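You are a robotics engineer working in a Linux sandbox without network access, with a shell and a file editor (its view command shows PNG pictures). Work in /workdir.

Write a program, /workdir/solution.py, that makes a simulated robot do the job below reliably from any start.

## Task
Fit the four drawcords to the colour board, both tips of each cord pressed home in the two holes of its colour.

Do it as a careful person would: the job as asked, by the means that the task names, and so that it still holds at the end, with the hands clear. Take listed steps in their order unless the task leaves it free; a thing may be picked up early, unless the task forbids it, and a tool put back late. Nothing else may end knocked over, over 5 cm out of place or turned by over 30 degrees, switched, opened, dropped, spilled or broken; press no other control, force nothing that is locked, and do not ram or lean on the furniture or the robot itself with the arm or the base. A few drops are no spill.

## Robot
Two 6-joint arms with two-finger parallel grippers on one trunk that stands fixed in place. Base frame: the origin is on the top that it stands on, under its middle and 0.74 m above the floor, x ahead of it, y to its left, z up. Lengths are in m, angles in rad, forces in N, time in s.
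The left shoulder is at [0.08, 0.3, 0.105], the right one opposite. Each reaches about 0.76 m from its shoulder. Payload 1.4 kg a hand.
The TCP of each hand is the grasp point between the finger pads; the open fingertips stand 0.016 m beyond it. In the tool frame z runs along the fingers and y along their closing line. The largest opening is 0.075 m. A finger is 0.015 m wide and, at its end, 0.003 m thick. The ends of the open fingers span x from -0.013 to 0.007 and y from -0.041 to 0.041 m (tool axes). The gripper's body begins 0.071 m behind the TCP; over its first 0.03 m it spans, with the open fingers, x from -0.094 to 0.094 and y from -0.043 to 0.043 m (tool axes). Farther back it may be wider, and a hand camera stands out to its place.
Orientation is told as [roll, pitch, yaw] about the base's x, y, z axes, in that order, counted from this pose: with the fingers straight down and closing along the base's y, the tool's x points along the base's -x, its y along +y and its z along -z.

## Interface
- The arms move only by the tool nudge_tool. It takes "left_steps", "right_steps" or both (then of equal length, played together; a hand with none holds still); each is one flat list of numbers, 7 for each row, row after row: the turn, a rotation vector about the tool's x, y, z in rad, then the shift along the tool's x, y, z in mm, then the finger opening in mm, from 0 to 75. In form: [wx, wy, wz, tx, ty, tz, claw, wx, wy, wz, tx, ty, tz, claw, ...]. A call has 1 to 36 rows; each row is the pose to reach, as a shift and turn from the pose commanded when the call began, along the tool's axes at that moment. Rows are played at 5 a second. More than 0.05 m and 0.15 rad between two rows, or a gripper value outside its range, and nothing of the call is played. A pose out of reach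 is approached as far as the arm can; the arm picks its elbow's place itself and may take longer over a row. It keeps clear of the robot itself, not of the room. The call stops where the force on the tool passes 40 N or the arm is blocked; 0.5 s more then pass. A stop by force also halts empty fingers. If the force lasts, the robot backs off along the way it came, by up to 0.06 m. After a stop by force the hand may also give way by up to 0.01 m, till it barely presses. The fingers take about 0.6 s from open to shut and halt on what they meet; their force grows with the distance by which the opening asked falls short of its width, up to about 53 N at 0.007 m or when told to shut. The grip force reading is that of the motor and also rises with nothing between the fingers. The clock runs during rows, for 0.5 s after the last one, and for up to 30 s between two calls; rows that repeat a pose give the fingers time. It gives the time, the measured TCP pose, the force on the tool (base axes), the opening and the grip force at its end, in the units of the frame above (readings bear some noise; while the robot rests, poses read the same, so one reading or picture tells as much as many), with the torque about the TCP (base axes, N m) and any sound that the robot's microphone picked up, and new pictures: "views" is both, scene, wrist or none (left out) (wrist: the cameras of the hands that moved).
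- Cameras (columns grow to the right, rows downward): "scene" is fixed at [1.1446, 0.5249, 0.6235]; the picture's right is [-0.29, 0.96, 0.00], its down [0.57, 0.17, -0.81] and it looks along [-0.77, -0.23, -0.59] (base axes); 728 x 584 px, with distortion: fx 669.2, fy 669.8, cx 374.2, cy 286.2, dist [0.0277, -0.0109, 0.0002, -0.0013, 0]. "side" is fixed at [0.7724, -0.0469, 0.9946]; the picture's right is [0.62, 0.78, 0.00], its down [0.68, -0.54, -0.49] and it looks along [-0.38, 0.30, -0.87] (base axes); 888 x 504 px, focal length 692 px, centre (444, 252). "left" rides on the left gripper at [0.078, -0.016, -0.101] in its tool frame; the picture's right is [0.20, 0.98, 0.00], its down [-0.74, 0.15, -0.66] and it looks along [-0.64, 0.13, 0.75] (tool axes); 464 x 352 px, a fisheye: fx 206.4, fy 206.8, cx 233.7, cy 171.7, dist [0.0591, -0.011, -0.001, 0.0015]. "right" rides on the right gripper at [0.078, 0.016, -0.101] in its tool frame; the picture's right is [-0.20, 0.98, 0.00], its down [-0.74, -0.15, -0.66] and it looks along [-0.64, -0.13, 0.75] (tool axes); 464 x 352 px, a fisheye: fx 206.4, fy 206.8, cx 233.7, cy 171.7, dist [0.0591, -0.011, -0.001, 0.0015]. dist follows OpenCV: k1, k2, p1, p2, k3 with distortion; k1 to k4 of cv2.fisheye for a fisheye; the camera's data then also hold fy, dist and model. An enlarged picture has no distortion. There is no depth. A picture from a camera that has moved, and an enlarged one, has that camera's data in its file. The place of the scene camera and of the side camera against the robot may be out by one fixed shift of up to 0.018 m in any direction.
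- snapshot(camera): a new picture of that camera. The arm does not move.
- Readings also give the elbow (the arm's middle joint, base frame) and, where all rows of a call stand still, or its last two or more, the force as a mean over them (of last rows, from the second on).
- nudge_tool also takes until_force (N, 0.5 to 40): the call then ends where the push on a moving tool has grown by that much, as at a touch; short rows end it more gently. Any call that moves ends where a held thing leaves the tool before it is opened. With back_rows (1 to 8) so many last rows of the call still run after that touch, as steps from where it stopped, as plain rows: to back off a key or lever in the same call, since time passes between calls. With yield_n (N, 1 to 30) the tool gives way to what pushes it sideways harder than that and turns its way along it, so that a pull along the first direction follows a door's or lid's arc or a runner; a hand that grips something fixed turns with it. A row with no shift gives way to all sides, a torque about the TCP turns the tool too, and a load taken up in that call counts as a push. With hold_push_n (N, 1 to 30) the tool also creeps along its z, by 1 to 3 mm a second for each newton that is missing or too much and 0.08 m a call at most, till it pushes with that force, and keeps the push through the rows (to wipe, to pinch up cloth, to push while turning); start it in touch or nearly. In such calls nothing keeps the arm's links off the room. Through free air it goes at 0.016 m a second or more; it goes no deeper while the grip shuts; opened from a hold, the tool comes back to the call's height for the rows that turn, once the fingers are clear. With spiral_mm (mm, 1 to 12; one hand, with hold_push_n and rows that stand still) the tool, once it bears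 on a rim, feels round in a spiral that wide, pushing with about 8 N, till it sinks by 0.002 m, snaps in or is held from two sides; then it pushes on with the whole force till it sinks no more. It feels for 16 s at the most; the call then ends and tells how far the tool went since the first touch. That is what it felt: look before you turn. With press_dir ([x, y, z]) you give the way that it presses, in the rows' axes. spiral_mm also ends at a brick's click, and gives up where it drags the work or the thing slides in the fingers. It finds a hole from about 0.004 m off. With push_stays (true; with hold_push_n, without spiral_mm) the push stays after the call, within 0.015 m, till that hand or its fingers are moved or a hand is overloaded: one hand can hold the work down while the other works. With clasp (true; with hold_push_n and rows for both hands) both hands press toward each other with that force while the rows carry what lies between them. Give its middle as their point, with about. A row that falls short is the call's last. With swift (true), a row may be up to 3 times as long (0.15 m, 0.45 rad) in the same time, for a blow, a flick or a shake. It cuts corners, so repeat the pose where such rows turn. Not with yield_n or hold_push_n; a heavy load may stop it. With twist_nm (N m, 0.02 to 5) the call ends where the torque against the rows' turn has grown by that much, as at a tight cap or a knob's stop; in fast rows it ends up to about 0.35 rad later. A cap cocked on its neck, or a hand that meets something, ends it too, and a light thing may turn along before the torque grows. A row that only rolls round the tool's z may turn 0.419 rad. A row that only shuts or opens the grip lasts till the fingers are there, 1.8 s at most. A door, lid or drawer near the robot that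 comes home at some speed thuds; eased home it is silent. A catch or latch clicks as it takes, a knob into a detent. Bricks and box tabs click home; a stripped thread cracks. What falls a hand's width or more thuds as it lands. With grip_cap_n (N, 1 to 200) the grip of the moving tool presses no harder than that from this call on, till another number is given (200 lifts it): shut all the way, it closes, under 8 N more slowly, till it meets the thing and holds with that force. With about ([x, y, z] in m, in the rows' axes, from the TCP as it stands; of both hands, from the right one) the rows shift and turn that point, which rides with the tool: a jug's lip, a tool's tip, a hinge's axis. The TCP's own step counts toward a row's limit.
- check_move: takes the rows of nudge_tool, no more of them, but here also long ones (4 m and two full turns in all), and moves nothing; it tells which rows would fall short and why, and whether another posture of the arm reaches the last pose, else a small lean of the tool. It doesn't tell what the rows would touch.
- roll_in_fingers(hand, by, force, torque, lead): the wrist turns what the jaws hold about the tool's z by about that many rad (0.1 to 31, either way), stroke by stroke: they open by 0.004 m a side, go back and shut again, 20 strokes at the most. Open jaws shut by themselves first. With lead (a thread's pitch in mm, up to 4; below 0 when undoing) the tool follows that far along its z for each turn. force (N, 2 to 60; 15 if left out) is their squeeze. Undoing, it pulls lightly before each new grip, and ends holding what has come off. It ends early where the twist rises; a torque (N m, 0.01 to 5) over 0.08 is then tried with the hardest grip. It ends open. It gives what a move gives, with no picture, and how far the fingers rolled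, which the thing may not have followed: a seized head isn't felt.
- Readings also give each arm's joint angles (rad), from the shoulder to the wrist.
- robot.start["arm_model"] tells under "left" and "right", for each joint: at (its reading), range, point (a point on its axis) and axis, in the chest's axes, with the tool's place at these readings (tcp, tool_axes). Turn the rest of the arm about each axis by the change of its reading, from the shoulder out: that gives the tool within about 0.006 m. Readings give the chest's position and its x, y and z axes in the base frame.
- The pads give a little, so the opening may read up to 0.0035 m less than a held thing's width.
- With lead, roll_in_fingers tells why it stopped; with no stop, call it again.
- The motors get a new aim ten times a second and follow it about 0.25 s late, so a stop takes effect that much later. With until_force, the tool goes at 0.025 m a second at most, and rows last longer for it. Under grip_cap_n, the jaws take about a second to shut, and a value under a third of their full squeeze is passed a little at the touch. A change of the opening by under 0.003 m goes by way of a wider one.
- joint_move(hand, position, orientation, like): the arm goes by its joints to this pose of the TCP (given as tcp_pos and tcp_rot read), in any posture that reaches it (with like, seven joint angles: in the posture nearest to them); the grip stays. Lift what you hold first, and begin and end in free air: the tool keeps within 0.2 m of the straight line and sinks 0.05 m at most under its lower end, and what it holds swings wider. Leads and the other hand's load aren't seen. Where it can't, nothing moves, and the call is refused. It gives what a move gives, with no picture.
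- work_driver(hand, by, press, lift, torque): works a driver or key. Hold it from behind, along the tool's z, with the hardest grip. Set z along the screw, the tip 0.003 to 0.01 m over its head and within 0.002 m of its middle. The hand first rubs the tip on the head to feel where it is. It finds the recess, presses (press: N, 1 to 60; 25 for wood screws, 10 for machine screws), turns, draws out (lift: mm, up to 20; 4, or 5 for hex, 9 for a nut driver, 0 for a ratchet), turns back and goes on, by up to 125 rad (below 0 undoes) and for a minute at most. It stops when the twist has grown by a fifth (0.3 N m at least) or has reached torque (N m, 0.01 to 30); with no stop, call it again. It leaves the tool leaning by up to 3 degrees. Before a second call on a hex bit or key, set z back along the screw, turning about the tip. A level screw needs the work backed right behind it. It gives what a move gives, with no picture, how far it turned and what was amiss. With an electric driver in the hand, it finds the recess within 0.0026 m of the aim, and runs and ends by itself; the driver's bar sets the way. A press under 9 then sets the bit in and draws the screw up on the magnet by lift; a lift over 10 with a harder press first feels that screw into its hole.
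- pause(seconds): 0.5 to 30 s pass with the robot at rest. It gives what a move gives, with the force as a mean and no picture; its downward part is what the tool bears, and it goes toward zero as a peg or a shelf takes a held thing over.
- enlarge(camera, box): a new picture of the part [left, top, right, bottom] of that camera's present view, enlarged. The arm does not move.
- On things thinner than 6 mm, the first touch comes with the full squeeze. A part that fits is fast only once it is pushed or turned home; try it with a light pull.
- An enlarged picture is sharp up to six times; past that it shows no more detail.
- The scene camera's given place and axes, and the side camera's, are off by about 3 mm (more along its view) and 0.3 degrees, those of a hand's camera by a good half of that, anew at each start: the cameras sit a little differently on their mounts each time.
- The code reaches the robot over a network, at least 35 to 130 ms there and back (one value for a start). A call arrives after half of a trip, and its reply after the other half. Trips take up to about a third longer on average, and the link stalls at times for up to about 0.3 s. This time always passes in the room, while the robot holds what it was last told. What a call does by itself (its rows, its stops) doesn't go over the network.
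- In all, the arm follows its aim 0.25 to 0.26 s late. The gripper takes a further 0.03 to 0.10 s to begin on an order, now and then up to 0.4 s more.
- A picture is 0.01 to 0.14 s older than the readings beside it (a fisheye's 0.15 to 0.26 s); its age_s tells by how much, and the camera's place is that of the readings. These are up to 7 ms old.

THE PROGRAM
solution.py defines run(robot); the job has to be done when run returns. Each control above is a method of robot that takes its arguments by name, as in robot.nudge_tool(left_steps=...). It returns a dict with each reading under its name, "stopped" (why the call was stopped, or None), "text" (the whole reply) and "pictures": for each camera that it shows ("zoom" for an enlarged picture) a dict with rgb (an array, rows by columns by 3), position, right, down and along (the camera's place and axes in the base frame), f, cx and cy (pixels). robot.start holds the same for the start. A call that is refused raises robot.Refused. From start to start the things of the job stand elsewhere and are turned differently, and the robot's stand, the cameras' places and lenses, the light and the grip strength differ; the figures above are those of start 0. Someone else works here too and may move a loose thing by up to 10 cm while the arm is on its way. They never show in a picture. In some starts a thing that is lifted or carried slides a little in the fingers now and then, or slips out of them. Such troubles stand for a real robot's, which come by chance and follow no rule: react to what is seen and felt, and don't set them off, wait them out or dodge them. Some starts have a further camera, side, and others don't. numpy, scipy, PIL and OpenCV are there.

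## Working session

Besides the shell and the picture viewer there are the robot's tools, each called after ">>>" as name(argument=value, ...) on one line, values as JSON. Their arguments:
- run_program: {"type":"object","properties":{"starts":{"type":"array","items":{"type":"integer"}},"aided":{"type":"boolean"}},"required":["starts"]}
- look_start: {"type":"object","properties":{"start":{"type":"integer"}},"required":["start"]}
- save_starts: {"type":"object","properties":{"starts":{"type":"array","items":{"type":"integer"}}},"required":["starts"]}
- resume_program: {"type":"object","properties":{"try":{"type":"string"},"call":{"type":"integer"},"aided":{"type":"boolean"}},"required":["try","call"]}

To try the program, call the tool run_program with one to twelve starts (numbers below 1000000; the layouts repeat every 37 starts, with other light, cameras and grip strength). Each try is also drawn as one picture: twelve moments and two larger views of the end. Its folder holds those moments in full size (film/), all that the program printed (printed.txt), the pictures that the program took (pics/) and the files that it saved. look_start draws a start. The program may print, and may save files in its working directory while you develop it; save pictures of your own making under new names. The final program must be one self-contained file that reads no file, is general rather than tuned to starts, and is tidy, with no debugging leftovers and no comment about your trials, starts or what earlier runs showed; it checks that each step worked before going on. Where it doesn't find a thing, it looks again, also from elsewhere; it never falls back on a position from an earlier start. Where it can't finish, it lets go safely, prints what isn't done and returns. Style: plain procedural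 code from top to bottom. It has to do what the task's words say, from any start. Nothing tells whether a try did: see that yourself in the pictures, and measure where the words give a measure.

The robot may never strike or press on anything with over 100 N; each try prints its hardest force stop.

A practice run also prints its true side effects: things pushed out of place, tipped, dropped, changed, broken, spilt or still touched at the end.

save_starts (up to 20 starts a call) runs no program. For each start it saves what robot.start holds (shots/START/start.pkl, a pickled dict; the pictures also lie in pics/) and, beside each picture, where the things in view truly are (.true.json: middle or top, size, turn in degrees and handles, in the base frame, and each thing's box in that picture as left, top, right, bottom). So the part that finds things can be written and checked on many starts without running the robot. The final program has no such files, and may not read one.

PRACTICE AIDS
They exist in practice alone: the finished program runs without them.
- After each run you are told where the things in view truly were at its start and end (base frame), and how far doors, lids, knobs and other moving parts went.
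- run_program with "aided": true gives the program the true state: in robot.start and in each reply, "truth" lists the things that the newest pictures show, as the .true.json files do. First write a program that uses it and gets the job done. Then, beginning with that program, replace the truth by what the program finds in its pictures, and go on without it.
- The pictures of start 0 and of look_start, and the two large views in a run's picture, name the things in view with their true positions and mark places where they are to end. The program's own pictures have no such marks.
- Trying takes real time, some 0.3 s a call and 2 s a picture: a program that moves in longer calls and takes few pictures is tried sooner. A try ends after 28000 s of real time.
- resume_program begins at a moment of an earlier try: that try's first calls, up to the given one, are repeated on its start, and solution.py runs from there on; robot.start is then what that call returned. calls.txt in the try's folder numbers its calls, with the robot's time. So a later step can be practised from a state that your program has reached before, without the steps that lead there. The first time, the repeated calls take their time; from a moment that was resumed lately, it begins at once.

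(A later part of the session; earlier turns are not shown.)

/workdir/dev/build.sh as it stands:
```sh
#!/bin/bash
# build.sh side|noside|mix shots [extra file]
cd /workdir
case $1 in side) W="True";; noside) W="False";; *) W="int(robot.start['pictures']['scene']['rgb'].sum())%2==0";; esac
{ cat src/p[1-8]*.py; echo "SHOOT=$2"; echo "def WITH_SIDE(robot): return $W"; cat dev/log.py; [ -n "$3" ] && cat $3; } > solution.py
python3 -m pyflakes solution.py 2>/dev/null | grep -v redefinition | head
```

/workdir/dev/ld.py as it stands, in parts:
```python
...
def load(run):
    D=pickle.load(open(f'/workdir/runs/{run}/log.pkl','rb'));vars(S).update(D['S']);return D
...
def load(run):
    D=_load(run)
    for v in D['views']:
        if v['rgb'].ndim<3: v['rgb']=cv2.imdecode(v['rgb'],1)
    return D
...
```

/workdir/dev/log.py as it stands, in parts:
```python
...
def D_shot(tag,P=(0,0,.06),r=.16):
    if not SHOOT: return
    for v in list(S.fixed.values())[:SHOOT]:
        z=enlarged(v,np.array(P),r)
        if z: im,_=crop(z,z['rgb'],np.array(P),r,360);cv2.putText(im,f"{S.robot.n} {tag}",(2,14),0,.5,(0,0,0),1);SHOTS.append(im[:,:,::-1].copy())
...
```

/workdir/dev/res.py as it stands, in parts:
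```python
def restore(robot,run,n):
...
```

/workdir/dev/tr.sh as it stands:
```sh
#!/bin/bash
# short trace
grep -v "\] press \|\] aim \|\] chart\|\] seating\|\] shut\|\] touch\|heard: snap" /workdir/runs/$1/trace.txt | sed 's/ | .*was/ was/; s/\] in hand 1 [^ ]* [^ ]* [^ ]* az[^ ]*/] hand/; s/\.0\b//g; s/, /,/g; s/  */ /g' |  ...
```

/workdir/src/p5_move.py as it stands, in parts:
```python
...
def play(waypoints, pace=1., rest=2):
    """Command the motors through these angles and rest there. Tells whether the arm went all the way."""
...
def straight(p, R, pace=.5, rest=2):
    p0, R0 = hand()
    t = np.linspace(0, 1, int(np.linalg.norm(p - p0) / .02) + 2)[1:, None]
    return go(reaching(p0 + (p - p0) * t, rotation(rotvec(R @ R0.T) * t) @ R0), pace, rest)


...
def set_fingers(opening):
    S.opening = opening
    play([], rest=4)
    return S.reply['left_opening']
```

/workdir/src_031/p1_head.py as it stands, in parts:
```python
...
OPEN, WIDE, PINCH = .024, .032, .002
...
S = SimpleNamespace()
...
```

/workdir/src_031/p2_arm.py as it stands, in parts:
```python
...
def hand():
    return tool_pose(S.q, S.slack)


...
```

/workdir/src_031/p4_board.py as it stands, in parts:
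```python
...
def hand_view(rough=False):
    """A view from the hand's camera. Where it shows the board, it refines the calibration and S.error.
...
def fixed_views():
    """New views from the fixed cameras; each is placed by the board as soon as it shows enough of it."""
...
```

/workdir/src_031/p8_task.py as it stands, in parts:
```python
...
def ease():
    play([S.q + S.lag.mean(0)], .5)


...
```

```bash
cd /workdir; cat dev/log.py; grep -n -i -B8 -A6 "thud" runs/031_start179/trace.txt | cut -c1-220; echo ------; grep -n -i -B10 -A8 "force" runs/031_start159/trace.txt | cut -c1-220 | head -60
```

```text
import pickle,time,traceback
np.set_printoptions(precision=4,suppress=True,linewidth=200)
class Capped(Exception): pass
CAP=750
LOG=[];VIEWS=[];PANELS=[];SHOTS=[];STATES=[]
class Spy:
    def __init__(s,r,side=True):
        s.r=r;s.start=dict(r.start);s.Refused=r.Refused;s.n=0;s.truth={};s.pics=0;s.side='side' in r.start.get('pictures',{})
        if not side: s.start['pictures']={k:v for k,v in r.start.get('pictures',{}).items() if k!='side'}
    def __getattr__(s,n):
        f=getattr(s.r,n)
        def g(**k):
            if s.n>=CAP: raise Capped()
            r=f(**k);s.n+=1;s.last=r;s.pics+=len(r.get('pictures') or ())
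            if r.get('truth'):
                for c in COLOURS:
                    t=[np.r_[toboard(t['centre'])*1000,t.get('tilt',-1)] for t in r['truth'] if t['name']==c+' cord tip']
                    if t: s.truth[c]=t
            return r
        return g
_play=play
def play(w,pace=1.,rest=2):
    q0=S.q;c0=S.command;ok=_play(w,pace,rest);r=S.reply
    LOG.append(dict(kind='move',n=S.robot.n,q0=q0,c0=c0,q=S.q,c=S.command,F=r['left_force'],T=r['left_torque'],t=r['time_s'],o=r['left_opening']))
    x=[l for l in r['text'].split('\n') if l and not l.startswith(('left_','right_','chest','time','left joints','stops so far'))]
    if x or not ok: say('   !',S.robot.n,r['time_s'],r['stopped'],[l[:200] for l in x])
    return ok
TRACE=open('trace.txt','w')
def say(*a): print(*a,file=TRACE,flush=True)
def keep(v,tag=''):
    if v is None: return
    w=dict({k:x for k,x in v.items() if k not in('label','pale')},tag=tag,q=S.q,slack=S.slack,n=S.robot.n,seated=set(S.seated))
    w['rgb']=cv2.imencode('.jpg',v['rgb'],[1,95,cv2.IMWRITE_JPEG_SAMPLING_FACTOR,cv2.IMWRITE_JPEG_SAMPLING_FACTOR_444])[1];VIEWS.append(w);return v
def dump(name='log.pkl'):
    fx={c:{k:x for k,x in v.items() if k not in('label','pale','rgb')} for c,v in S.fixed.items()}
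    pickle.dump(dict(log=LOG,views=VIEWS,states=STATES,S=dict({k:v for k,v in vars(S).items() if k not in('robot','reply')},fixed=fx)),open(name,'wb'))
def toboard(c): return (np.array(c)-[.4375,.339,0])@turn(UP,np.pi/4)
def mm(x): return np.round(np.array(x)*1000,1).tolist()
def crop(v,im,P,r=.022,n=260):
    u=project(v,P);h=r*v['f']/np.linalg.norm(P-v['position']);M=np.array([[n/2/h,0,n/2-u[0]*n/2/h],[0,n/2/h,n/2-u[1]*n/2/h]])
    return cv2.warpAffine(im,M,(n,n)),M
def panel(v,t,sh,txt,n=160,r=.03):
    im,M=crop(v,v['rgb'],t.centre,r,n);c=t.centre+sh
    mid=c+BODY_MIDDLE*t.axis;s=unit(mid-v['position']);ac=unit(np.cross(s,t.axis));pl=np.stack([np.cross(ac,s),ac]);sl=int(round(np.arccos(min(1,abs(s@t.axis)))/DEG))
    for u in project(v,mid+(INSIDE[sl]+OUTSIDE[sl])/2@pl): cv2.circle(im,tuple(np.rint(M@np.r_[u,1]).astype(int)),1,(255,255,0),-1)
    cv2.circle(im,tuple(np.rint(M@np.r_[project(v,c+PIN_END*t.axis),1]).astype(int)),2,(255,0,255),-1)
    cv2.putText(im,txt,(2,12),0,.38,(0,0,0),3);cv2.putText(im,txt,(2,12),0,.38,(255,255,255),1)
    return im[:,:,::-1].copy()
def terr(t):
    T=S.robot.truth.get(COLOURS[t.colour])
    if not T: return ''
    g=min(T,key=lambda g:np.linalg.norm(g[:3]-t.centre*1000));return f" e{np.round(t.centre*1000-g[:3]).astype(int).tolist()}/{g[3]:.0f}"
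def D_say(*a): say(f"[{S.robot.n} {S.reply['time_s']:.0f}s]",*a)
def D_tips(tag,views,tips,extra=None):
    out=[]
    for t in tips[:2]:
        out.append(f"{COLOURS[t.colour][0]}{np.round(t.centre*1000).astype(int).tolist()} az{np.arctan2(t.axis[1],t.axis[0])/DEG:.0f} tilt{np.arccos(-t.axis[2])/DEG:.0f} p{np.round(t.proof,2)} b{t.bare.max():.2f}"+terr(t))
    if extra:
        h,p,R=extra;t=tips[0];a=t.axis@R;out.append(f"was {mm(h.centre)} {np.arctan2(-h.axis[0],h.axis[2])/DEG:.0f} now {mm((t.centre-p)@R)} {np.arctan2(-a[0],a[2])/DEG:.0f} {np.arcsin(a[1])/DEG:.0f}")
    D_say(tag,len(tips),' | '.join(out),[np.round(g).astype(int).tolist() for g in S.robot.truth.get(COLOURS[S.cur],[])] if not tips else '')
    if not tag.startswith('check') or tag.startswith('check 0'):
        for v in views: keep(v,tag)
    for t in tips[:1 if tag!='examine' else 2]:
        for v,sh in zip(views,t.shifts): PANELS.append(panel(v,t,sh,f"{S.robot.n} {tag} {v['camera']}"))
def D_state(tag,p): D_say(tag,mm(hand()[0]-p),'F',S.reply['left_force'],'open',S.reply['left_opening'])
def D_pin(tag,held,hole): D_say(tag,mm(pin_place(held)-HOLES[hole]),'F',S.reply['left_force'])
def D_shot(tag,P=(0,0,.06),r=.16):
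    if not SHOOT: return
    for v in list(S.fixed.values())[:SHOOT]:
        z=enlarged(v,np.array(P),r)
        if z: im,_=crop(z,z['rgb'],np.array(P),r,360);cv2.putText(im,f"{S.robot.n} {tag}",(2,14),0,.5,(0,0,0),1);SHOTS.append(im[:,:,::-1].copy())
def D_chart():
    STATES.append(dict(n=S.robot.n,lying=list(S.lying),seated=set(S.seated),q=S.q))
    D_say('chart',[len(x) for x in S.lying],[int(lies_on_board(c)) for c in range(4)])
def sheet(ims,cols,name,per):
    for k in range(0,len(ims),per):
        x=ims[k:k+per];x=x+[x[0]*0]*(-len(x)%cols);cv2.imwrite(f'{name}{k//per}.jpg',np.vstack([np.hstack(x[i:i+cols]) for i in range(0,len(x),cols)]))
def finish():
    sheet(PANELS,12,'fits',96);sheet(SHOTS,5,'shots',20);dump()
    print('calls',S.robot.n,'pictures',S.robot.pics,'cpu',round(time.process_time()),'side' if 'side' in S.fixed else 'no side',sorted(S.seated))
_fit_cord=fit_cord
def fit_cord(c):
    S.cur=c;D_say('=====',COLOURS[c]);_fit_cord(c);D_say('seated',sorted(S.seated))
_run=run
def run(robot):
    try: _run(Spy(robot,WITH_SIDE(robot)))
    except Capped: print('capped')
    except BaseException: traceback.print_exc(file=TRACE);TRACE.flush();raise
    finally: finish()
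def D_shapes(views):
    STATES.append(dict(n=S.robot.n,shapes=dict(S.shapes),seated=set(S.seated),q=S.q,lying=list(S.lying)))
    D_say('shapes',{c:(len(P),np.round(P.min(0)*1000).astype(int).tolist(),np.round(P.max(0)*1000).astype(int).tolist()) for c,P in S.shapes.items() if c==S.cur})
    for v in views: keep(v,'wide')
    if not S.shapes: return
    for v in (views[0],views[2]):
        P=np.array([HOLES[2*S.cur][0]*.5+.02,.04,.06]);im,M=crop(v,v['rgb'],P,.15,360)
        for u in project(v,np.concatenate(list(S.shapes.values()))): cv2.circle(im,tuple(np.rint(M@np.r_[u,1]).astype(int)),1,(255,0,255),-1)
        cv2.putText(im,f"{S.robot.n} traced",(2,14),0,.5,(0,0,0),1);SHOTS.append(im[:,:,::-1].copy())
30-   ! 116 156.0 None ['heard: snap']
31-[116 156s] press 12 [-1.6, -1.6, -10.9] F [-2.7, 0.5, 12.5]
32-[129 169s] shapes {3: (144, [18, 46, 5], [120, 107, 113])}
33-[129 169s] second 1 o[105, 91, 12] az137 tilt46 p[0.61 0.88 0.8  0.65] b0.01 e[-1, -3, 0]/47 
34-[129 169s] take 0.002 slant -59 cost 1.12 [ 0.4   0.24 -0.88] [115.4, 75.8, 39.4]
35-[133 179s] again 1 o[105, 92, 12] az138 tilt46 p[0.65 0.42] b0.02 e[0, -2, 0]/47 
36-[137 184s] down [-0.6, 0.3, -1.3] F [4.9, 1.4, 0.2] open 0.0316
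37-[140 188s] shut [-0.2, -1.1, -0.2] F [3.4, 1.3, -0.6] open 0.0035
38:   ! 148 213.6 None ['heard: thud']
39-[157 220s] shapes {3: (141, [52, 50, 5], [144, 194, 74])}
40-[157 220s] second 1 o[138, 141, 11] az-69 tilt52 p[0.87 0.92 0.88 0.79] b0.03 e[-1, -2, 0]/54 
41-[157 220s] take 0.006 slant 36 cost 0.08 [ 0.22 -0.22 -0.95] [133.7, 147.1, 25.1]
42-[161 226s] again 1 o[138, 141, 11] az-68 tilt53 p[0.8  0.75] b0.04 e[-1, -1, 0]/54 
43-[163 230s] down [0.0, -2.2, 0.3] F [0.2, 0.5, 0.9] open 0.0324
44-[164 232s] shut [0.6, -2.4, -1.7] F [-3.9, -1.6, 0.9] open 0.011
------
1-[23 38s] survey 9 [2.1 2.9 1.3 1.8 1.5 2.8 2.5 1.3 1.6] [0.7, 1.9, -2.2, -13.1, 29.3, 28.5, 12.5, 12.5, -0.1, 4.9, 4.0, 5.4, 1.2, 0.6, -1.8, -1.9, -1.5, -0.5, -3.5]
2-[24 38s] ===== orange
3-[32 43s] chart [415, 304, 271, 593] [0, 0, 0, 0]
4-[32 43s] rough 2 o[-145, -158, 7] az-53 tilt96 p[0.71] b0.01 e[-1, 0, 1]/90 | o[-113, -139, 7] az-55 tilt96 p[0.7] b0.00 e[-1, -1, 1]/90 
5-[33 43s] examine 4 o[-145, -159, 6] az-60 tilt88 p[0.83] b0.01 e[-1, -1, 0]/90 | o[-108, -137, 12] az-69 tilt84 p[0.82] b0.02 e[5, 1, 6]/90 
6-[37 49s] examine 2 o[-114, -140, 6] az-62 tilt90 p[0.83 0.91] b0.01 e[-2, -1, 0]/90 | o[-147, -159, 6] az-60 tilt90 p[0.82 0.87] b0.01 e[-2, -1, 0]/90 
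7-[37 49s] take 0.006 slant 40 cost 0.08 [ 0.38 -0.67 -0.64] [-154.3, -145.6, 14.7]
8-[41 54s] again 1 o[-146, -159, 6] az-58 tilt90 p[0.82 0.57] b0.08 e[-2, -1, 0]/90 
9:   ! 44 58.9 stopped in row 4 (left hand): the force on the tool passed its limit at 40 N (the readings are from after the stop); the commanded pose is now the measured one ['stopped in row 4 (left hand): the force on 
10-[44 59s] down [-2.3, -1.7, 1.8] F [0.5, 0.6, -0.4] open 0.0241
11-[45 60s] shut [-1.1, -0.5, 1.1] F [0.2, -0.8, 0.4] open 0.0104
12-[54 86s] touch -0.2 [-2.4, -1.3, 9.7]
13-[58 87s] in hand 1 o[65, 28, 43] az27 tilt1 p[0.65 0.5 ] b0.02 e[-1, -2, 1]/2 | was [-5.3, 0.0, 18.2] 40 now [-5.0, -0.3, 19.2] 38 1 
14-[58 87s] seating 7 [ 0.5   0.35 -0.79] 0.1
15-[62 92s] aim [-0.6, -0.1, 1.6] F [0.5, -0.4, 1.0]
16-[63 94s] press 5 [-0.4, -0.9, -5.8] F [-1.9, -1.0, 9.1]
17-   ! 64 96.3 None ['heard: snap']
```

```bash
cd /workdir; sed -n 138,152p runs/031_start179/calls.txt | cut -c1-200; cat runs/031_start179/printed.txt | tail -5; cat dev/ld.py; python3 - <<'E'
import pickle,numpy as np
d=pickle.load(open('/workdir/runs/031_start179/log.pkl','rb'))
for l in d['log']:
    if 138<=l['n']<=152: print(l['n'],l['t'],l['o'],l['F'],np.round(l['q'],2))
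d=pickle.load(open('/workdir/runs/031_start159/log.pkl','rb'))
for l in d['log']:
    if 38<=l['n']<=46: print(l['n'],l['t'],l['o'],l['F'],np.round(l['q'],3),np.round(l['c']-l['q'],3))
E
```

```text
138 185.9 s nudge_tool
139 187.3 s nudge_tool
140 188.5 s nudge_tool
141 193.1 s nudge_tool
142 197.9 s nudge_tool
143 202.7 s nudge_tool
144 204.1 s nudge_tool
145 205.5 s nudge_tool
146 207.1 s nudge_tool
147 208.7 s nudge_tool
148 213.6 s nudge_tool
149 213.7 s snapshot
150 213.8 s enlarge
151 217.7 s nudge_tool
152 217.8 s snapshot
Done: all four cords are fitted.
calls 735 pictures 320 cpu 130 no side [0, 1, 2, 3, 4, 5, 6, 7]
import pickle,glob,time,sys,os
exec(''.join(open(f).read() for f in sorted(glob.glob('/workdir/src/p[1-8]*.py'))))
sys.path.insert(0,'/workdir/dev');from montage import montage
np.set_printoptions(precision=4,suppress=True,linewidth=200)
def load(run):
    D=pickle.load(open(f'/workdir/runs/{run}/log.pkl','rb'));vars(S).update(D['S']);return D
def toboard(c): return (np.array(c)-[.4375,.339,0])@turn(UP,np.pi/4)
def review(v): return make_view(v,v['position'],v['axes'],v['balance'])
def show(v,tips):
    im=v['rgb'].copy()
    for t in tips:
        mid=t.centre+BODY_MIDDLE*t.axis;s=unit(mid-v['position']);ac=unit(np.cross(s,t.axis));pl=np.stack([np.cross(ac,s),ac]);sl=int(round(np.arccos(abs(s@t.axis))/DEG))
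        for u in project(v,mid+(INSIDE[sl]+OUTSIDE[sl])/2@pl): cv2.circle(im,tuple(np.rint(u).astype(int)),1,(255,255,0),-1)
        cv2.circle(im,tuple(np.rint(project(v,t.centre+PIN_END*t.axis)).astype(int)),2,(255,0,255),-1)
    return im
def err(t,T):
    g=min(T,key=lambda g:np.linalg.norm(toboard(g['centre'])-t.centre));a=heading(np.array((g['yaw']-135)*DEG))
    d=(t.centre-toboard(g['centre']))*1e3
    return f"[{d@a:.1f} {d@np.cross(UP,a):.1f} {d[2]:.1f} {np.arccos(min(1,t.axis@a))/DEG:.0f}° w{t.wrong.max():.2f} r{t.right.min():.2f}]"
def crop(v,im,P,r=.022,n=260):
    u=project(v,P);h=r*v['f']/np.linalg.norm(P-v['position']);M=np.array([[n/2/h,0,n/2-u[0]*n/2/h],[0,n/2/h,n/2-u[1]*n/2/h]])
    return cv2.warpAffine(im,M,(n,n)),M
def panel(v,t,n=260,lab=False):
    im=v['rgb']
    if lab: im=np.array([[90,90,90],[0,200,0],[255,0,0],[0,0,255],[255,160,0]],np.uint8)[v['label']];im[v['pale']]=230
    im,M=crop(v,im,t.centre,n=n)
    mid=t.centre+BODY_MIDDLE*t.axis;s=unit(mid-v['position']);ac=unit(np.cross(s,t.axis));pl=np.stack([np.cross(ac,s),ac]);sl=int(round(np.arccos(abs(s@t.axis))/DEG))
    for O,c in((INSIDE,(255,255,0)),(OUTSIDE,(0,0,0))):
        for u in project(v,mid+O[sl]@pl): cv2.circle(im,tuple(np.rint(M@np.r_[u,1]).astype(int)),1,c,-1)
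    cv2.circle(im,tuple(np.rint(M@np.r_[project(v,t.centre+PIN_END*t.axis),1]).astype(int)),3,(255,0,255),-1)
    return im[:,:,::-1].copy()
def grid(rows,out='/workdir/viz/m1.png'):
    W=max(sum(x.shape[1] for x in r) for r in rows)
    cv2.imwrite(out,np.vstack([np.hstack(r+[np.zeros((r[0].shape[0],W-sum(x.shape[1] for x in r),3),np.uint8)]) for r in rows]))
_load=load
def load(run):
    D=_load(run)
    for v in D['views']:
        if v['rgb'].ndim<3: v['rgb']=cv2.imdecode(v['rgb'],1)
    return D
def mm(x): return np.round(np.array(x)*1000,1).tolist()
138 185.9 0.0075 [4.1, 1.4, 0.1] [-0.26  0.69  1.27  1.    2.    0.17]
140 188.5 0.0035 [3.4, 1.3, -0.6] [-0.26  0.69  1.28  0.99  2.    0.18]
140 188.5 0.0035 [3.4, 1.3, -0.6] [-0.26  0.69  1.28  0.99  2.    0.18]
141 193.1 0.0035 [3.4, 0.1, 0.8] [-0.12  0.16  1.6   0.78  1.94 -0.5 ]
142 197.9 0.0035 [2.2, 0.6, 0.3] [-0.06  0.11  1.74  0.76  1.94 -1.5 ]
143 202.7 0.0035 [-3.9, -5.3, 0.5] [-0.47  0.58  1.63  0.86  2.06 -1.84]
144 204.1 0.0035 [2.8, -2.8, 3.2] [-0.47  0.6   1.65  0.79  2.06 -1.84]
145 205.5 0.0035 [-0.6, -1.2, 0.2] [-0.46  0.6   1.65  0.78  2.05 -1.84]
146 207.1 0.0234 [1.5, -1.0, -0.1] [-0.46  0.6   1.65  0.77  2.05 -1.84]
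147 208.7 0.0234 [1.1, -0.1, -2.9] [-0.38  0.5   1.56  1.02  2.06 -1.75]
148 213.6 0.0234 [0.2, 0.1, 1.6] [ 0.19  0.5   1.48  1.14  2.27 -1.74]
151 217.7 0.0234 [1.0, -0.8, 0.7] [ 0.04  0.02  1.98  1.21  2.1  -1.59]
38 54.4 0.0241 [2.9, -1.0, 0.4] [ 0.473  0.086  2.267 -0.049  1.705  0.112] [-0.008 -0.015  0.013 -0.018  0.005  0.002]
42 56.4 0.0241 [1.1, -0.5, 1.0] [ 0.475  0.117  2.304 -0.12   1.702  0.103] [-0.008  0.014  0.006 -0.012 -0.009 -0.008]
43 57.6 0.0241 [-0.4, 0.2, 1.3] [ 0.475  0.133  2.311 -0.145  1.703  0.113] [-0.009  0.012  0.006 -0.01  -0.009  0.002]
44 58.9 0.0241 [0.5, 0.6, -0.4] [ 0.473  0.168  2.335 -0.208  1.702  0.112] [0. 0. 0. 0. 0. 0.]
45 60.5 0.0104 [0.2, -0.8, 0.4] [ 0.473  0.168  2.337 -0.208  1.702  0.112] [ 0.     0.    -0.002  0.     0.     0.   ]
46 63.3 0.0104 [-3.0, 2.4, -3.0] [ 0.469 -0.023  1.642  0.684  1.698  0.108] [ 0.006  0.007 -0.01   0.011  0.005  0.005]
```

View /workdir/runs/031_start179/shots0.jpg

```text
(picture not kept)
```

```bash
cd /workdir; cat dev/res.py; cat dev/e14.py; cat dev/sub.py
```

```text
def restore(robot,run,n):
    D=pickle.load(open(f'/workdir/runs/{run}/log.pkl','rb'));vars(S).update(D['S']);S.robot=robot
    m=[e for e in D['log'] if e['n']<=n][-1];S.q,S.command=m['q'],m['c'];S.reply=robot.start;S.slack=np.tanh((S.command[0]-S.q[0])/.003)
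    robot.start['pictures']={c:0 for c in S.fixed}
    st=[s for s in D['states'] if s['n']<=n and 'shapes' in s][-1];S.shapes,S.seated,S.lying=dict(st['shapes']),set(st['seated']),list(st['lying'])
    S.failed,S.cleared,S.pressed,S.leant,S.proud,S.opening=[],[],[],[],{},OPEN
    fixed_views()
    return D
def restore(robot,run,n):
    D=pickle.load(open(f'/workdir/runs/{run}/log.pkl','rb'));vars(S).update(D['S']);S.robot=robot
    m=[e for e in D['log'] if e['n']<=n][-1];S.q,S.command=m['q'],m['c'];S.reply=robot.start;S.slack=np.tanh((S.command[0]-S.q[0])/.003)
    robot.start['pictures']={c:0 for c in S.fixed}
    st=[s for s in D['states'] if s['n']<=n and 'shapes' in s][-1];S.shapes,S.seated,S.lying=dict(st['shapes']),set(st['seated']),list(st['lying'])
    S.failed,S.cleared,S.pressed,S.leant,S.proud,S.opening=[],[],[],[],{},OPEN
    fixed_views()
    return D
CAP=220
def _run(robot):
    restore(robot,'025_start134',711);S.cur=0
    S.opening=0;let_go();S.pressed=[0]
    check_board();D_shot('after');print(S.proud)
    S.pressed+=[5,5];S.cur=2;seat_anew(5);check_board();D_shot('after');print(S.proud)
def sub(p,a,b):
    p='/workdir/src/'+p;s=open(p).read();assert s.count(a)==1,(p,a,s.count(a));open(p,'w').write(s.replace(a,b))
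def cut(p,a,b,new):
    p='/workdir/src/'+p;s=open(p).read();assert s.count(a)==1,(p,a,s.count(a));i=s.index(a);j=s.index(b,i) if b else len(s);open(p,'w').write(s[:i]+new+s[j:])
```

```bash
cd /workdir; cat > dev/e15.py <<'E'
exec(open('/workdir/dev/res.py').read())
def _run(robot):
    D=restore(robot,'031_start179',144);S.cur=3
    L={e['n']:e for e in D['log']}
    P=np.array([.14,.17,.05])
    def shot(t):
        fixed_views();D_shot(t,P,.13)
        v=hand_view();SHOTS.append(cv2.resize(v['rgb'][:,56:408,::-1],(360,360)))
    S.opening=PINCH;shot('144')
    let_go_back=None
    ease();set_fingers(OPEN);shot('open')
    p,R=hand();straight(p-.07*R[:,2],R,rest=0);shot('back')
    a,b=S.command,L[148]['c']
    for t in (.15,.3,.5,.75,1):
        play([a+(b-a)*t]);shot(str(t))
E
dev/build.sh noside 1 dev/e15.py
```

```text
(no output)
```

>>> resume_program(try="031_start179", call=144, aided=true)

```text
start 179: the program ran to its end; ended at 221 s after 34 calls; force stops 0; side effects: none; picture: runs/032_start179/film.png
truly, at the start (base frame, m): green drawcord middle [0.511, 0.464, 0.003]; green cord tip middle [0.58, 0.413, 0.006], turned 75.0 degrees; green cord tip middle [0.592, 0.454, 0.006], turned 75.0 degrees; red drawcord middle [0.185, 0.178, 0.003]; red cord tip middle [0.215, 0.1, 0.006], turned 36.0 degrees; red cord tip middle [0.249, 0.125, 0.006], turned 36.0 degrees; blue drawcord middle [0.513, 0.551, 0.003]; blue cord tip middle [0.59, 0.518, 0.006], turned 81.0 degrees; blue cord tip middle [0.597, 0.559, 0.006], turned 81.0 degrees; orange drawcord middle [0.432, 0.202, 0.003]; orange cord tip middle [0.472, 0.17, 0.006], turned 21.0 degrees; orange cord tip middle [0.511, 0.185, 0.006], turned 22.0 degrees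; stock carton middle [0.272, 0.675, 0.06], turned 41.0 degrees; mailer right front ear middle [0.107, -0.21, 0.002], turned to -0.0 degrees (shut 90.0, open 0.0); mailer right inner wall middle [0.098, -0.1, 0.002], turned to 0.0 degrees (shut 90.0, open 0.0); mailer right wall top middle [0.076, -0.122, 0.002], turned to 0.0 degrees (shut 90.0, open 0.0)
truly, at the end (base frame, m): green drawcord middle [0.511, 0.464, 0.003]; green cord tip middle [0.58, 0.413, 0.006], turned 75.0 degrees; green cord tip middle [0.592, 0.454, 0.006], turned 75.0 degrees; red drawcord middle [0.185, 0.178, 0.003]; red cord tip middle [0.215, 0.1, 0.006], turned 36.0 degrees; red cord tip middle [0.249, 0.125, 0.006], turned 36.0 degrees; blue drawcord middle [0.513, 0.551, 0.003]; blue cord tip middle [0.59, 0.518, 0.006], turned 81.0 degrees; blue cord tip middle [0.597, 0.559, 0.006], turned 81.0 degrees; orange drawcord middle [0.396, 0.493, 0.026]; orange cord tip middle [0.458, 0.426, 0.03], turned -11.0 degrees; orange cord tip middle [0.415, 0.549, 0.011], turned -49.0 degrees; mailer right front ear middle [0.107, -0.21, 0.002], turned to -0.0 degrees (shut 90.0, open 0.0); mailer right inner wall middle [0.098, -0.1, 0.002], turned to 0.0 degrees (shut 90.0, open 0.0); stock carton middle [0.272, 0.675, 0.06], turned 41.0 degrees; mailer right wall top middle [0.076, -0.122, 0.002], turned to 0.0 degrees (shut 90.0, open 0.0)
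truly, parts that move: mailer right front ear turns from 90 (shut) to 0 (open) degrees: -0 at the start, -0 to -0 on the way, -0 at the end; mailer right inner wall turns from 90 (shut) to 0 (open) degrees: 0 at the start, 0 to 0 on the way, 0 at the end; mailer right wall top turns from 90 (shut) to 0 (open) degrees: 0 at the start, 0 to 0 on the way, 0 at the end; mailer front wall turns from 90 (shut) to 0 (open) degrees: 0 at the start, 0 to 0 on the way, 0 at the end
calls 34 pictures 25 cpu 3 no side [7]
```

```bash
cd /workdir; cat runs/032_start179/trace.txt
```

```text
(no output)
```

View /workdir/runs/032_start179/shots0.jpg

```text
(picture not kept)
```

```bash
cd /workdir; for r in 022 023 024 025 031; do for d in runs/${r}_start*; do echo "$(basename $d) thud $(grep -c thud $d/trace.txt) force $(grep -c 'passed its limit' $d/trace.txt) pop $(grep -c 'heard: pop' $d/trace.txt) blocked $(grep -c 'blocked' $d/trace.txt)"; done; done; echo; for d in runs/02[2-5]_start* runs/031_start*; do grep -B3 "thud\|passed its limit" $d/trace.txt | cut -c1-110 | sed "s|^|$(basename $d) |"; done
```

```text
022_start0 thud 0 force 0 pop 1 blocked 0
022_start11 thud 0 force 0 pop 1 blocked 0
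022_start2 thud 0 force 0 pop 0 blocked 0
022_start21 thud 0 force 0 pop 1 blocked 0
022_start26 thud 0 force 0 pop 0 blocked 0
022_start7 thud 0 force 0 pop 0 blocked 0
023_start0 thud 1 force 0 pop 1 blocked 0
023_start1 thud 1 force 0 pop 0 blocked 0
023_start3 thud 0 force 0 pop 1 blocked 0
023_start5 thud 0 force 0 pop 1 blocked 0
023_start6 thud 0 force 0 pop 0 blocked 0
023_start7 thud 0 force 0 pop 0 blocked 0
023_start8 thud 0 force 0 pop 2 blocked 0
023_start9 thud 0 force 0 pop 2 blocked 0
024_start10 thud 0 force 0 pop 0 blocked 0
024_start12 thud 0 force 0 pop 0 blocked 0
024_start14 thud 0 force 0 pop 0 blocked 0
024_start15 thud 0 force 0 pop 0 blocked 0
024_start16 thud 0 force 0 pop 0 blocked 0
024_start18 thud 0 force 0 pop 0 blocked 0
024_start6 thud 0 force 0 pop 0 blocked 0
024_start8 thud 0 force 0 pop 0 blocked 0
025_start131 thud 0 force 0 pop 0 blocked 0
025_start133 thud 0 force 0 pop 0 blocked 0
025_start134 thud 0 force 0 pop 1 blocked 0
025_start136 thud 0 force 0 pop 0 blocked 0
025_start139 thud 0 force 0 pop 0 blocked 0
025_start140 thud 0 force 0 pop 0 blocked 0
025_start141 thud 0 force 0 pop 0 blocked 0
031_start150 thud 0 force 0 pop 0 blocked 0
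031_start159 thud 0 force 1 pop 0 blocked 0
031_start165 thud 0 force 0 pop 1 blocked 0
031_start167 thud 0 force 0 pop 0 blocked 0
031_start175 thud 0 force 0 pop 0 blocked 0
031_start179 thud 1 force 0 pop 0 blocked 0
031_start183 thud 0 force 0 pop 0 blocked 0

023_start0 [163 256s] take 0.002 slant -140 cost 0.36 [ 0.65 -0.4  -0.64] [294.9, 0.1, 14.7]
023_start0 [167 269s] down [0.8, 2.3, 2.0] F [-6.1, -2.0, 0.2] open 0.0319
023_start0 [169 273s] shut [1.7, 0.8, 1.3] F [-3.6, -1.8, 1.2] open 0.003
023_start0    ! 177 295.7 None ['heard: pop, thud']
023_start1 [108 160s] again 1 o[97, 91, 14] az165 tilt40 p[0.25 0.48] b0.30 e[0, -1, 1]/39 
023_start1 [111 165s] down [0.9, 0.2, -0.8] F [3.4, 1.9, 0.9] open 0.0322
023_start1 [113 169s] shut [-0.3, 0.4, -3.2] F [3.6, 1.8, 0.6] open 0.0034
023_start1    ! 121 194.3 None ['heard: thud']
031_start159 [37 49s] examine 2 o[-114, -140, 6] az-62 tilt90 p[0.83 0.91] b0.01 e[-2, -1, 0]/90 | o[-147, -159, 6] az-60 t
031_start159 [37 49s] take 0.006 slant 40 cost 0.08 [ 0.38 -0.67 -0.64] [-154.3, -145.6, 14.7]
031_start159 [41 54s] again 1 o[-146, -159, 6] az-58 tilt90 p[0.82 0.57] b0.08 e[-2, -1, 0]/90 
031_start159    ! 44 58.9 stopped in row 4 (left hand): the force on the tool passed its limit at 40 N (the readings are fr
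031_start179 [133 179s] again 1 o[105, 92, 12] az138 tilt46 p[0.65 0.42] b0.02 e[0, -2, 0]/47 
031_start179 [137 184s] down [-0.6, 0.3, -1.3] F [4.9, 1.4, 0.2] open 0.0316
031_start179 [140 188s] shut [-0.2, -1.1, -0.2] F [3.4, 1.3, -0.6] open 0.0035
031_start179    ! 148 213.6 None ['heard: thud']
```

```bash
cd /workdir; grep -B9 -A5 "heard: pop" runs/031_start165/trace.txt | cut -c1-150; echo; dev/tr.sh 031_start167 110 | head -150
```

```text
[115 151s] press 5 [-0.4, -1.1, -5.7] F [-2.6, -0.9, 6.5]
   ! 116 153.3 None ['heard: snap']
[116 153s] press 12 [-1.8, -0.8, -12.3] F [-0.5, -0.2, 11.8]
[130 167s] shapes {3: (114, [76, 20, 5], [136, 66, 155])}
[130 167s] second 1 o[117, 41, 17] az114 tilt11 p[0.86 0.81 0.85 0.76 0.75] b0.01 e[0, -3, 1]/12 
[130 167s] take 0.002 slant -59 cost 1.57 [ 0.69 -0.33 -0.64] [112.3, 39.9, 49.9]
[135 177s] again 1 o[116, 42, 17] az111 tilt11 p[0.81 0.75 0.6 ] b0.01 e[-1, -2, 1]/12 
[138 183s] down [0.8, 0.2, -0.1] F [2.2, 2.2, -0.4] open 0.0318
[140 186s] shut [-0.7, -2.4, -0.1] F [2.5, 0.6, -0.5] open 0.0035
   ! 143 199.2 None ['heard: pop']
[147 210s] seated [7]
[158 223s] shapes {3: (140, [-13, 118, 5], [104, 250, 129])}
[158 223s] check 7 0.00 -0.5 1 o[71, 44, 28] az-81 tilt2 p[ 0.02  0.08  0.26 -0.32  0.33] b0.49 e[-9, -86, 20]/103 
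[158 223s] ===== orange
[170 229s] chart [806, 631, 358, 841] [0, 0, 0, 0]

[23 38s] survey 9 [2.2 1.7 1.6 1.6 2.3 3.3 3.1 2.4 2. ] [0.5,-2.8,-3.6,96.9,13.8,55,-19.9,10.3,8,14.3,1,0.3,-0
[24 38s] ===== orange
[31 42s] rough 2 o[-84,-129,7] az-68 tilt87 p[0.58] b0.00 e[-1,-2,1]/90 | o[-122,-146,7] az-66 tilt87 p[0.61] 
[32 42s] examine 5 o[-121,-145,7] az-67 tilt87 p[0.79] b0.01 e[0,-1,1]/90 | o[-83,-127,7] az-66 tilt87 p[0.79]
[36 48s] examine 2 o[-84,-128,6] az-63 tilt93 p[0.79 0.91] b0.01 e[-1,-1,0]/90 | o[-122,-146,6] az-64 tilt93 p
[36 48s] shift to [116.3,149.7,19.7] from [156.3,196.1,229.7] cost 0.57 False
[36 48s] take 0.006 slant 83 cost 0.01 [ 0.08 -0.16 -0.98] [-123.6,-142.8,16.7]
[40 58s] again 1 o[-122,-146,6] az-62 tilt93 p[0.79 0.87] b0.01 e[0,-1,0]/90 
[42 62s] down [-0.4,-1.7,-1.3] F [0.6,0.7,5.9] open 0.0237
[57 86s] rough 2 o[119,149,7] az9 tilt85 p[0.7] b0.02 e[-2,-2,1]/90 | o[107,206,7] az16 tilt87 p[0.6] b0.01 e[
[58 86s] examine 4 o[108,207,6] az17 tilt89 p[0.76] b0.06 e[-1,-2,0]/90 | o[120,149,7] az7 tilt83 p[0.74] b0.0
[62 92s] examine 2 o[108,207,7] az16 tilt92 p[0.76 0.92] b0.04 e[-1,-2,1]/90 | o[119,149,7] az7 tilt91 p[0.76 
[62 92s] take 0.006 slant 41 cost 0.13 [ 0.76 0.1 -0.64] [104,147.4,14.7]
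[66 96s] again 1 o[120,149,6] az8 tilt93 p[0.76 0.76] b0.05 e[-1,-2,0]/90 
[68 100s] down [0.9,2.4,-1.9] F [-1.1,-0.5,4.1] open 0.0239
[81 125s] hand tilt1 p[0.75 0.61] b0.02 e[-1,-1,1]/1 was [-1.2,0,14.6] 42 now [-1.7,-0.1,14.9] 39 0 
[103 153s] shapes {3: (116,[76,27,5],[144,68,165])}
[103 153s] second 1 o[123,47,16] az106 tilt15 p[0.88 0.84 0.86 0.83] b0.02 e[-1,-2,0]/15 
[103 153s] take 0.006 slant 37 cost 1.07 [-0.17 -0.39 -0.91] [126.1,49.8,32]
[108 165s] again 1 o[124,47,17] az106 tilt15 p[0.7 0.74] b0.03 e[-1,-2,1]/15 
[111 170s] down [2.5,1.9,-1.8] F [5.3,5.5,0.7] open 0.0319
[122 196s] hand tilt0 p[0.76 0.39] b0.02 e[0,-1,2]/2 was [1.2,0,13.3] 36 now [2.3,0.2,14.8] 37 1 
[131 211s] seated [6,7]
[142 222s] shapes {3: (109,[42,-46,53],[92,50,161])}
[142 222s] check 6 1.00 0.4 1 o[75,-45,29] az-20 tilt1 p[0.57 0.63 0.55 0.47] b0.01 e[-1,-1,0]/2 
[142 222s] check 7 1.00 2 1 o[76,45,31] az-35 tilt1 p[0.69 0.66 0.47 0.43] b0.00 e[0,-2,1]/2 
[142 222s] take 0.006 slant 40 cost 0.51 [ 0.56 0.32 -0.77] [68.8,41.4,46.5]
[146 229s] again 1 o[75,45,30] az-15 tilt2 p[0.44 0.4 ] b0.01 e[-1,-2,0]/2 
[148 234s] down [-0.2,-2.5,1.6] F [0.1,-0.6,2.4] open 0.0321
[150 239s] pressed again [-2.2,-2.9,-14.5] F [-1.5,0.3,14]
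[163 256s] shapes {3: (91,[18,-46,51],[80,58,113])}
[163 256s] check 6 1.00 0.2 1 o[75,-45,29] az-34 tilt1 p[0.53 0.6 0.54 0.47] b0.01 e[-1,-2,0]/1 
[163 256s] check 7 1.00 0.2 1 o[76,45,29] az142 tilt1 p[0.58 0.58 0.53 0.38] b0.01 e[-1,-2,0]/2 
[163 256s] ===== blue
[163 256s] take 0.002 slant -71 cost 0.06 [ 0.17 -0.03 -0.98] [37.1,41.6,109]
[167 267s] down [0.6,-1.2,1.5] F [-0.1,-0.1,0.9] open 0.0319
[185 290s] shapes {}
[192 294s] rough 2 b[270,-89,6] az-118 tilt90 p[0.69] b0.05 e[-1,-1,0]/90 | b[233,-69,6] az-119 tilt89 p[0.69]
[193 294s] examine 5 b[233,-68,6] az-118 tilt90 p[0.84] b0.04 e[-1,-1,0]/90 | b[275,-79,15] az75 tilt19 p[0.61
[198 303s] examine 2 b[269,-88,6] az-117 tilt89 p[0.82 0.92] b0.03 e[-2,-1,0]/90 | b[233,-68,6] az-118 tilt89 
[198 303s] shift to [175.3,156.1,18.3] from [270.5,15.2,183.3] cost 1.5 False
[198 303s] take 0.002 slant -135 cost 0.33 [ 0.71 0.05 -0.71] [295.5,44.2,15.3]
[204 320s] down [-0.3,-1.5,0.8] F [-2.6,-2.4,3.2] open 0.0326
 ! 209 325.9 stopped in row 1 (left hand): the held thing left the tool; the commanded pose is now the measure
 ! 209 325.9 stopped in row 1 (left hand): the held thing left the tool; the commanded pose is now the measure
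 ! 209 325.9 stopped in row 1 (left hand): the held thing left the tool; the commanded pose is now the measure
 ! 209 325.9 stopped in row 1 (left hand): the held thing left the tool; the commanded pose is now the measure
[241 368s] rough 2 b[206,31,6] az-70 tilt93 p[0.77] b0.03 e[-2,-2,0]/90 | b[244,39,7] az-73 tilt94 p[0.78] b0.
[242 368s] examine 4 b[244,39,6] az-76 tilt90 p[0.88] b0.01 e[-1,-1,0]/90 | b[207,33,10] az-68 tilt101 p[0.86]
[246 374s] examine 3 b[207,31,8] az-72 tilt92 p[0.87 0.93] b0.01 e[-1,-1,2]/90 | b[245,40,8] az-75 tilt88 p[0.
[246 374s] take 0.006 slant 38 cost 0.16 [ 0.2 -0.74 -0.64] [241.1,55,15.7]
[250 378s] again 1 b[246,40,7] az-74 tilt88 p[0.33 0.66] b0.07 e[1,0,1]/90 
[252 382s] down [1.1,-1.6,-0.1] F [-1.1,-1.1,3.3] open 0.0238
[265 409s] hand tilt3 p[0.65 0.53] b0.08 e[0,-2,1]/2 was [-0.8,0,13.2] 38 now [-0.2,0.3,14] 35 1 
[285 434s] shapes {2: (88,[-4,46,5],[36,110,161])}
[285 434s] second 1 b[23,96,17] az-0 tilt7 p[0.73 0.69 0.81 0.79] b0.04 e[-1,-2,1]/8 
[285 434s] take 0.006 slant 15 cost 0.83 [ 0.17 -0.26 -0.95] [20.5,99.3,32.2]
[290 448s] again 1 b[31,88,16] az13 tilt7 p[-0.36 0.19] b0.36 e[4,41,-13]/3 
[300 462s] shapes {2: (96,[2,46,5],[44,107,157])}
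[300 462s] second 1 b[12,99,16] az23 tilt13 p[0.66 0.71 0.51 0.77] b0.04 e[-1,-2,0]/11 
[300 462s] take 0.006 slant 24 cost 0.43 [-0.07 -0.25 -0.97] [11.3,101.9,31.7]
[305 475s] again 1 b[11,99,16] az20 tilt11 p[0.71 0.7 ] b0.05 e[-1,-1,0]/11 
[308 480s] down [-0.3,0.9,-1.1] F [2.1,2.4,-0.6] open 0.0316
[319 506s] hand tilt5 p[0.35 0.4 ] b0.17 e[1,-2,1]/18 was [-0.7,0,14.6] 22 now [4.4,0.5,17.5] 27 0 
[336 525s] hand tilt6 p[0.5 0.4] b0.16 e[0,-2,2]/12 was [4.8,0.5,16.7] 27 now [4,0.4,16.8] 33 -0 
[345 539s] seated [4,5,6,7]
[356 548s] shapes {2: (83,[-46,-46,53],[28,45,141])}
[356 548s] check 4 1.00 0.3 1 b[26,-46,29] az177 tilt1 p[0.54 0.55 0.6 0.41] b0.04 e[0,-2,0]/4 
[356 548s] check 5 1.00 0.2 1 b[26,45,29] az164 tilt1 p[0.4 0.56 0.41 0.44] b0.01 e[-1,-2,0]/1 
[356 548s] check 6 1.00 0.5 1 o[75,-45,30] az-19 tilt1 p[0.56 0.63 0.62 0.47] b0.01 e[-1,-2,1]/1 
[356 548s] check 7 1.00 1.2 1 o[76,44,30] az140 tilt1 p[0.6 0.53 0.55 0.4 ] b0.01 e[-1,-2,0]/3 
[356 548s] ===== red
[356 548s] take 0.002 slant -72 cost 0.13 [ 0.24 -0.09 -0.97] [-37.7,-11.3,127.5]
[360 560s] down [-0.3,-1.2,0.2] F [-0.1,-0.8,1.2] open 0.0326
 ! 365 567.2 stopped in row 1 (left hand): the held thing left the tool; the commanded pose is now the measure
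 ! 365 567.2 stopped in row 1 (left hand): the held thing left the tool; the commanded pose is now the measure
 ! 365 567.2 stopped in row 1 (left hand): the held thing left the tool; the commanded pose is now the measure
 ! 365 567.2 stopped in row 1 (left hand): the held thing left the tool; the commanded pose is now the measure
[382 586s] shapes {}
[389 591s] rough 2 r[-324,-86,6] az-66 tilt91 p[0.68] b0.01 e[-1,-2,0]/90 | r[-286,-67,7] az-69 tilt89 p[0.64]
[390 591s] examine 6 r[-322,-85,7] az-70 tilt86 p[0.83] b0.01 e[0,-1,1]/90 | r[-284,-67,7] az-67 tilt88 p[0.83
[395 598s] examine 2 r[-285,-67,6] az-66 tilt88 p[0.47 0.89] b0.01 e[-1,-2,0]/90 | r[-324,-75,14] az143 tilt35
[395 598s] shift to [-155.5,112,19.4] from [-94.5,180.8,184.4] cost 2.34 False
[395 598s] take 0.002 slant 120 cost 0.7 [-0.15 0.48 -0.87] [-302.9,-18.4,16.4]
[400 609s] down [1,-0.8,0.1] F [2.5,-1.2,4.4] open 0.0322
 ! 405 616.3 stopped in row 1 (left hand): the held thing left the tool; the commanded pose is now the measure
 ! 405 616.3 stopped in row 1 (left hand): the held thing left the tool; the commanded pose is now the measure
 ! 405 616.3 stopped in row 1 (left hand): the held thing left the tool; the commanded pose is now the measure
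 ! 405 616.3 stopped in row 1 (left hand): the held thing left the tool; the commanded pose is now the measure
 ! 406 617.3 stopped in row 2 (left hand): the held thing left the tool; the commanded pose is now the measure
[420 641s] rough 2 r[-323,-86,6] az-64 tilt90 p[0.7] b0.00 e[-1,-2,0]/90 | r[-286,-67,6] az-64 tilt92 p[0.74] 
[421 641s] examine 5 r[-286,-66,6] az-66 tilt92 p[0.84] b0.01 e[-1,-1,0]/90 | r[-322,-85,7] az-67 tilt88 p[0.8
[425 646s] examine 3 r[-285,-66,6] az-68 tilt89 p[0.47 0.89] b0.00 e[-1,-2,0]/90 | r[-324,-76,13] az141 tilt41
[425 646s] shift to [-96,107,19.7] from [-94.5,180.8,184.7] cost 2.39 False
[425 646s] take 0.002 slant -65 cost 0.71 [-0.22 0.36 -0.91] [-334.7,-67.1,16.7]
[430 657s] down [-0,-1.5,0.2] F [3.3,-2.2,5.1] open 0.0318
[443 668s] rough 2 r[-286,-67,6] az-67 tilt91 p[0.74] b0.00 e[-1,-2,0]/90 | r[-322,-85,6] az-63 tilt89 p[0.7] 
[444 668s] examine 4 r[-286,-66,6] az-68 tilt88 p[0.84] b0.00 e[0,-1,0]/90 | r[-320,-84,7] az-70 tilt84 p[0.83
[448 674s] examine 3 r[-285,-66,6] az-67 tilt88 p[0.4 0.89] b0.01 e[0,-1,0]/90 | r[-322,-75,14] az146 tilt40 p
[448 674s] shift to [-95.1,106.6,19.7] from [-94.5,180.8,184.7] cost 2.36 False
[448 674s] take 0.002 slant -65 cost 0.74 [-0.12 0.41 -0.91] [-335.3,-68.3,16.7]
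[452 683s] down [0.1,-0.2,-0.1] F [3,-1.8,5.9] open 0.0316
[465 699s] rough 2 r[-286,-67,6] az-65 tilt91 p[0.72] b0.00 e[-1,-2,0]/90 | r[-325,-84,6] az-66 tilt92 p[0.71]
[466 699s] examine 5 r[-286,-66,6] az-68 tilt89 p[0.83] b0.01 e[0,-1,0]/90 | r[-319,-83,12] az-74 tilt84 p[0.8
[470 705s] examine 3 r[-286,-66,6] az-68 tilt89 p[0.38 0.9 ] b0.00 e[0,-1,0]/90 | r[-324,-85,7] az-68 tilt94 p
[470 705s] shift to [-79.2,116.7,19.7] from [-77.5,168.4,184.7] cost 2.57 False
[470 705s] take 0.002 slant -65 cost 0.88 [-0.15 0.39 -0.91] [-334.4,-86.6,16.7]
[476 717s] down [0.2,-0.2,-0.2] F [5.6,-3.6,5.7] open 0.0318
[489 733s] rough 2 r[-327,-85,6] az-68 tilt89 p[0.61] b0.00 e[-2,-1,0]/90 | r[-286,-67,6] az-67 tilt91 p[0.72]
[490 733s] examine 5 r[-326,-85,6] az-67 tilt92 p[0.83] b0.01 e[-1,-1,0]/90 | r[-283,-64,10] az-85 tilt71 p[0.
[494 739s] examine 4 r[-286,-66,6] az-67 tilt89 p[0.48 0.89] b0.00 e[0,-1,0]/90 | r[-325,-84,7] az-68 tilt94 p
[494 739s] shift to [-195.8,43.9,19.8] from [-254,35.8,229.8] cost 2.75 False
[494 739s] take 0.006 slant 109 cost 0.05 [-0.13 0.32 -0.94] [-285,-67.6,16.8]
[498 744s] again 1 r[-286,-66,6] az-66 tilt90 p[0.85 0.87] b0.00 e[0,-1,0]/90 
[500 748s] down [-0.1,-0,-1.2] F [1.7,-0.6,5.6] open 0.0239
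[515 770s] rough 2 r[-194,45,6] az-128 tilt91 p[0.71] b0.00 e[-1,-2,0]/90 | r[-239,106,7] az-151 tilt97 p[0.7]
[517 770s] examine 6 r[-238,107,7] az-150 tilt94 p[0.85] b0.01 e[0,-1,1]/90 | r[-194,46,7] az-127 tilt93 p[0.8
[521 777s] examine 2 r[-238,106,6] az-151 tilt91 p[0.85 0.9 ] b0.00 e[0,-1,0]/90 | r[-194,46,6] az-128 tilt91 
[521 777s] take 0.006 slant 41 cost 0.26 [-0.47 -0.61 -0.64] [-184.3,58.2,14.7]
[525 783s] again 1 r[-193,47,6] az-127 tilt90 p[0. 0.7] b0.03 e[0,0,0]/90 
[527 787s] down [-0.8,1.1,-1.7] F [-1,1.4,5.7] open 0.0242
[540 817s] hand tilt1 p[0.69 0.53] b0.02 e[-1,-2,1]/1 was [-2.2,0,16.4] 40 now [-3.5,0.3,16.2] 39 -0 
[559 842s] shapes {1: (135,[-44,3,5],[96,102,188])}
[559 842s] second 1 r[-31,90,17] az-63 tilt3 p[0.72 0.76 0.89 0.82] b0.01 e[0,-2,1]/5 
[559 842s] take 0.002 slant 41 cost 0.78 [ 0.52 0.38 -0.77] [-37.4,86.8,49.6]
[563 852s] again 1 r[-31,90,17] az-64 tilt4 p[0.83 0.78] b0.01 e[0,-2,1]/5 
[567 859s] down [0.1,0.5,-0.7] F [-1.7,2.5,-0.3] open 0.0316
 ! 572 865.1 stopped in row 1 (left hand): the held thing left the tool; the commanded pose is now the measure
 ! 572 865.1 stopped in row 1 (left hand): the held thing left the tool; the commanded pose is now the measure
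 ! 572 865.1 stopped in row 1 (left hand): the held thing left the tool; the commanded pose is now the measure
 ! 572 865.1 stopped in row 1 (left hand): the held thing left the tool; the commanded pose is now the measure
[593 908s] shapes {1: (137,[-72,2,5],[88,210,193])}
[593 908s] second 1 r[3,201,6] az143 tilt90 p[0.96 0.83 0.86 0.85] b0.03 e[0,-3,-1]/90 
[593 908s] take 0.006 slant -70 cost 1.4 [-0.37 0.07 -0.93] [9.7,197.5,17.6]
[597 916s] again 1 r[3,201,7] az144 tilt86 p[0. 0.84] b0.00 e[0,-2,0]/90 
[600 922s] down [-0.6,0.2,0.2] F [1.3,0.5,8.3] open 0.0242
[618 958s] shapes {1: (135,[-72,-2,5],[105,218,193])}
[618 958s] second 1 r[23,208,9] az122 tilt64 p[0.98 0.95 0.89 0.83] b0.00 e[-1,-2,0]/63 
[618 958s] take 0.006 slant -59 cost 0.74 [-0.05 0.07 -1. ] [27.7,201.2,21.7]
[622 965s] again 1 r[24,209,9] az122 tilt61 p[0.37 0.85] b0.00 e[0,-1,0]/63 
[625 969s] down [-3.5,0.4,-7.2] F [0.5,0.2,0.4] open 0.0239
[641 996s] shapes {1: (128,[-68,2,5],[104,219,193])}
[641 996s] second 1 r[23,212,8] az117 tilt66 p[0.98 0.97 0.88 0.84] b0.00 e[-1,-2,0]/65 
[641 996s] take 0.006 slant 40 cost 0.33 [-0.27 0.36 -0.89] [28.6,202.1,21]
[646 1008s] again 1 r[22,212,9] az117 tilt65 p[0.36 0.75] b0.02 e[-1,-2,1]/65 
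[649 1013s] down [-1.3,0.8,-4.2] F [-1.4,-1.8,3.9] open 0.0235
[660 1040s] hand tilt1 p[0.09 0.4 ] b0.03 e[-1,-2,2]/3 was [-5.1,0,11.9] 38 now [-5,1.1,11.7] 38 -0 
[673 1060s] seated [2,3,4,5,6,7]
[683 1070s] shapes {1: (117,[-24,-46,53],[72,52,137])}
[683 1070s] check 2 1.00 0.5 1 r[-24,-45,30] az-116 tilt1 p[0.37 0.54 0.58 0.2 ] b0.02 e[-1,-3,1]/2 
```

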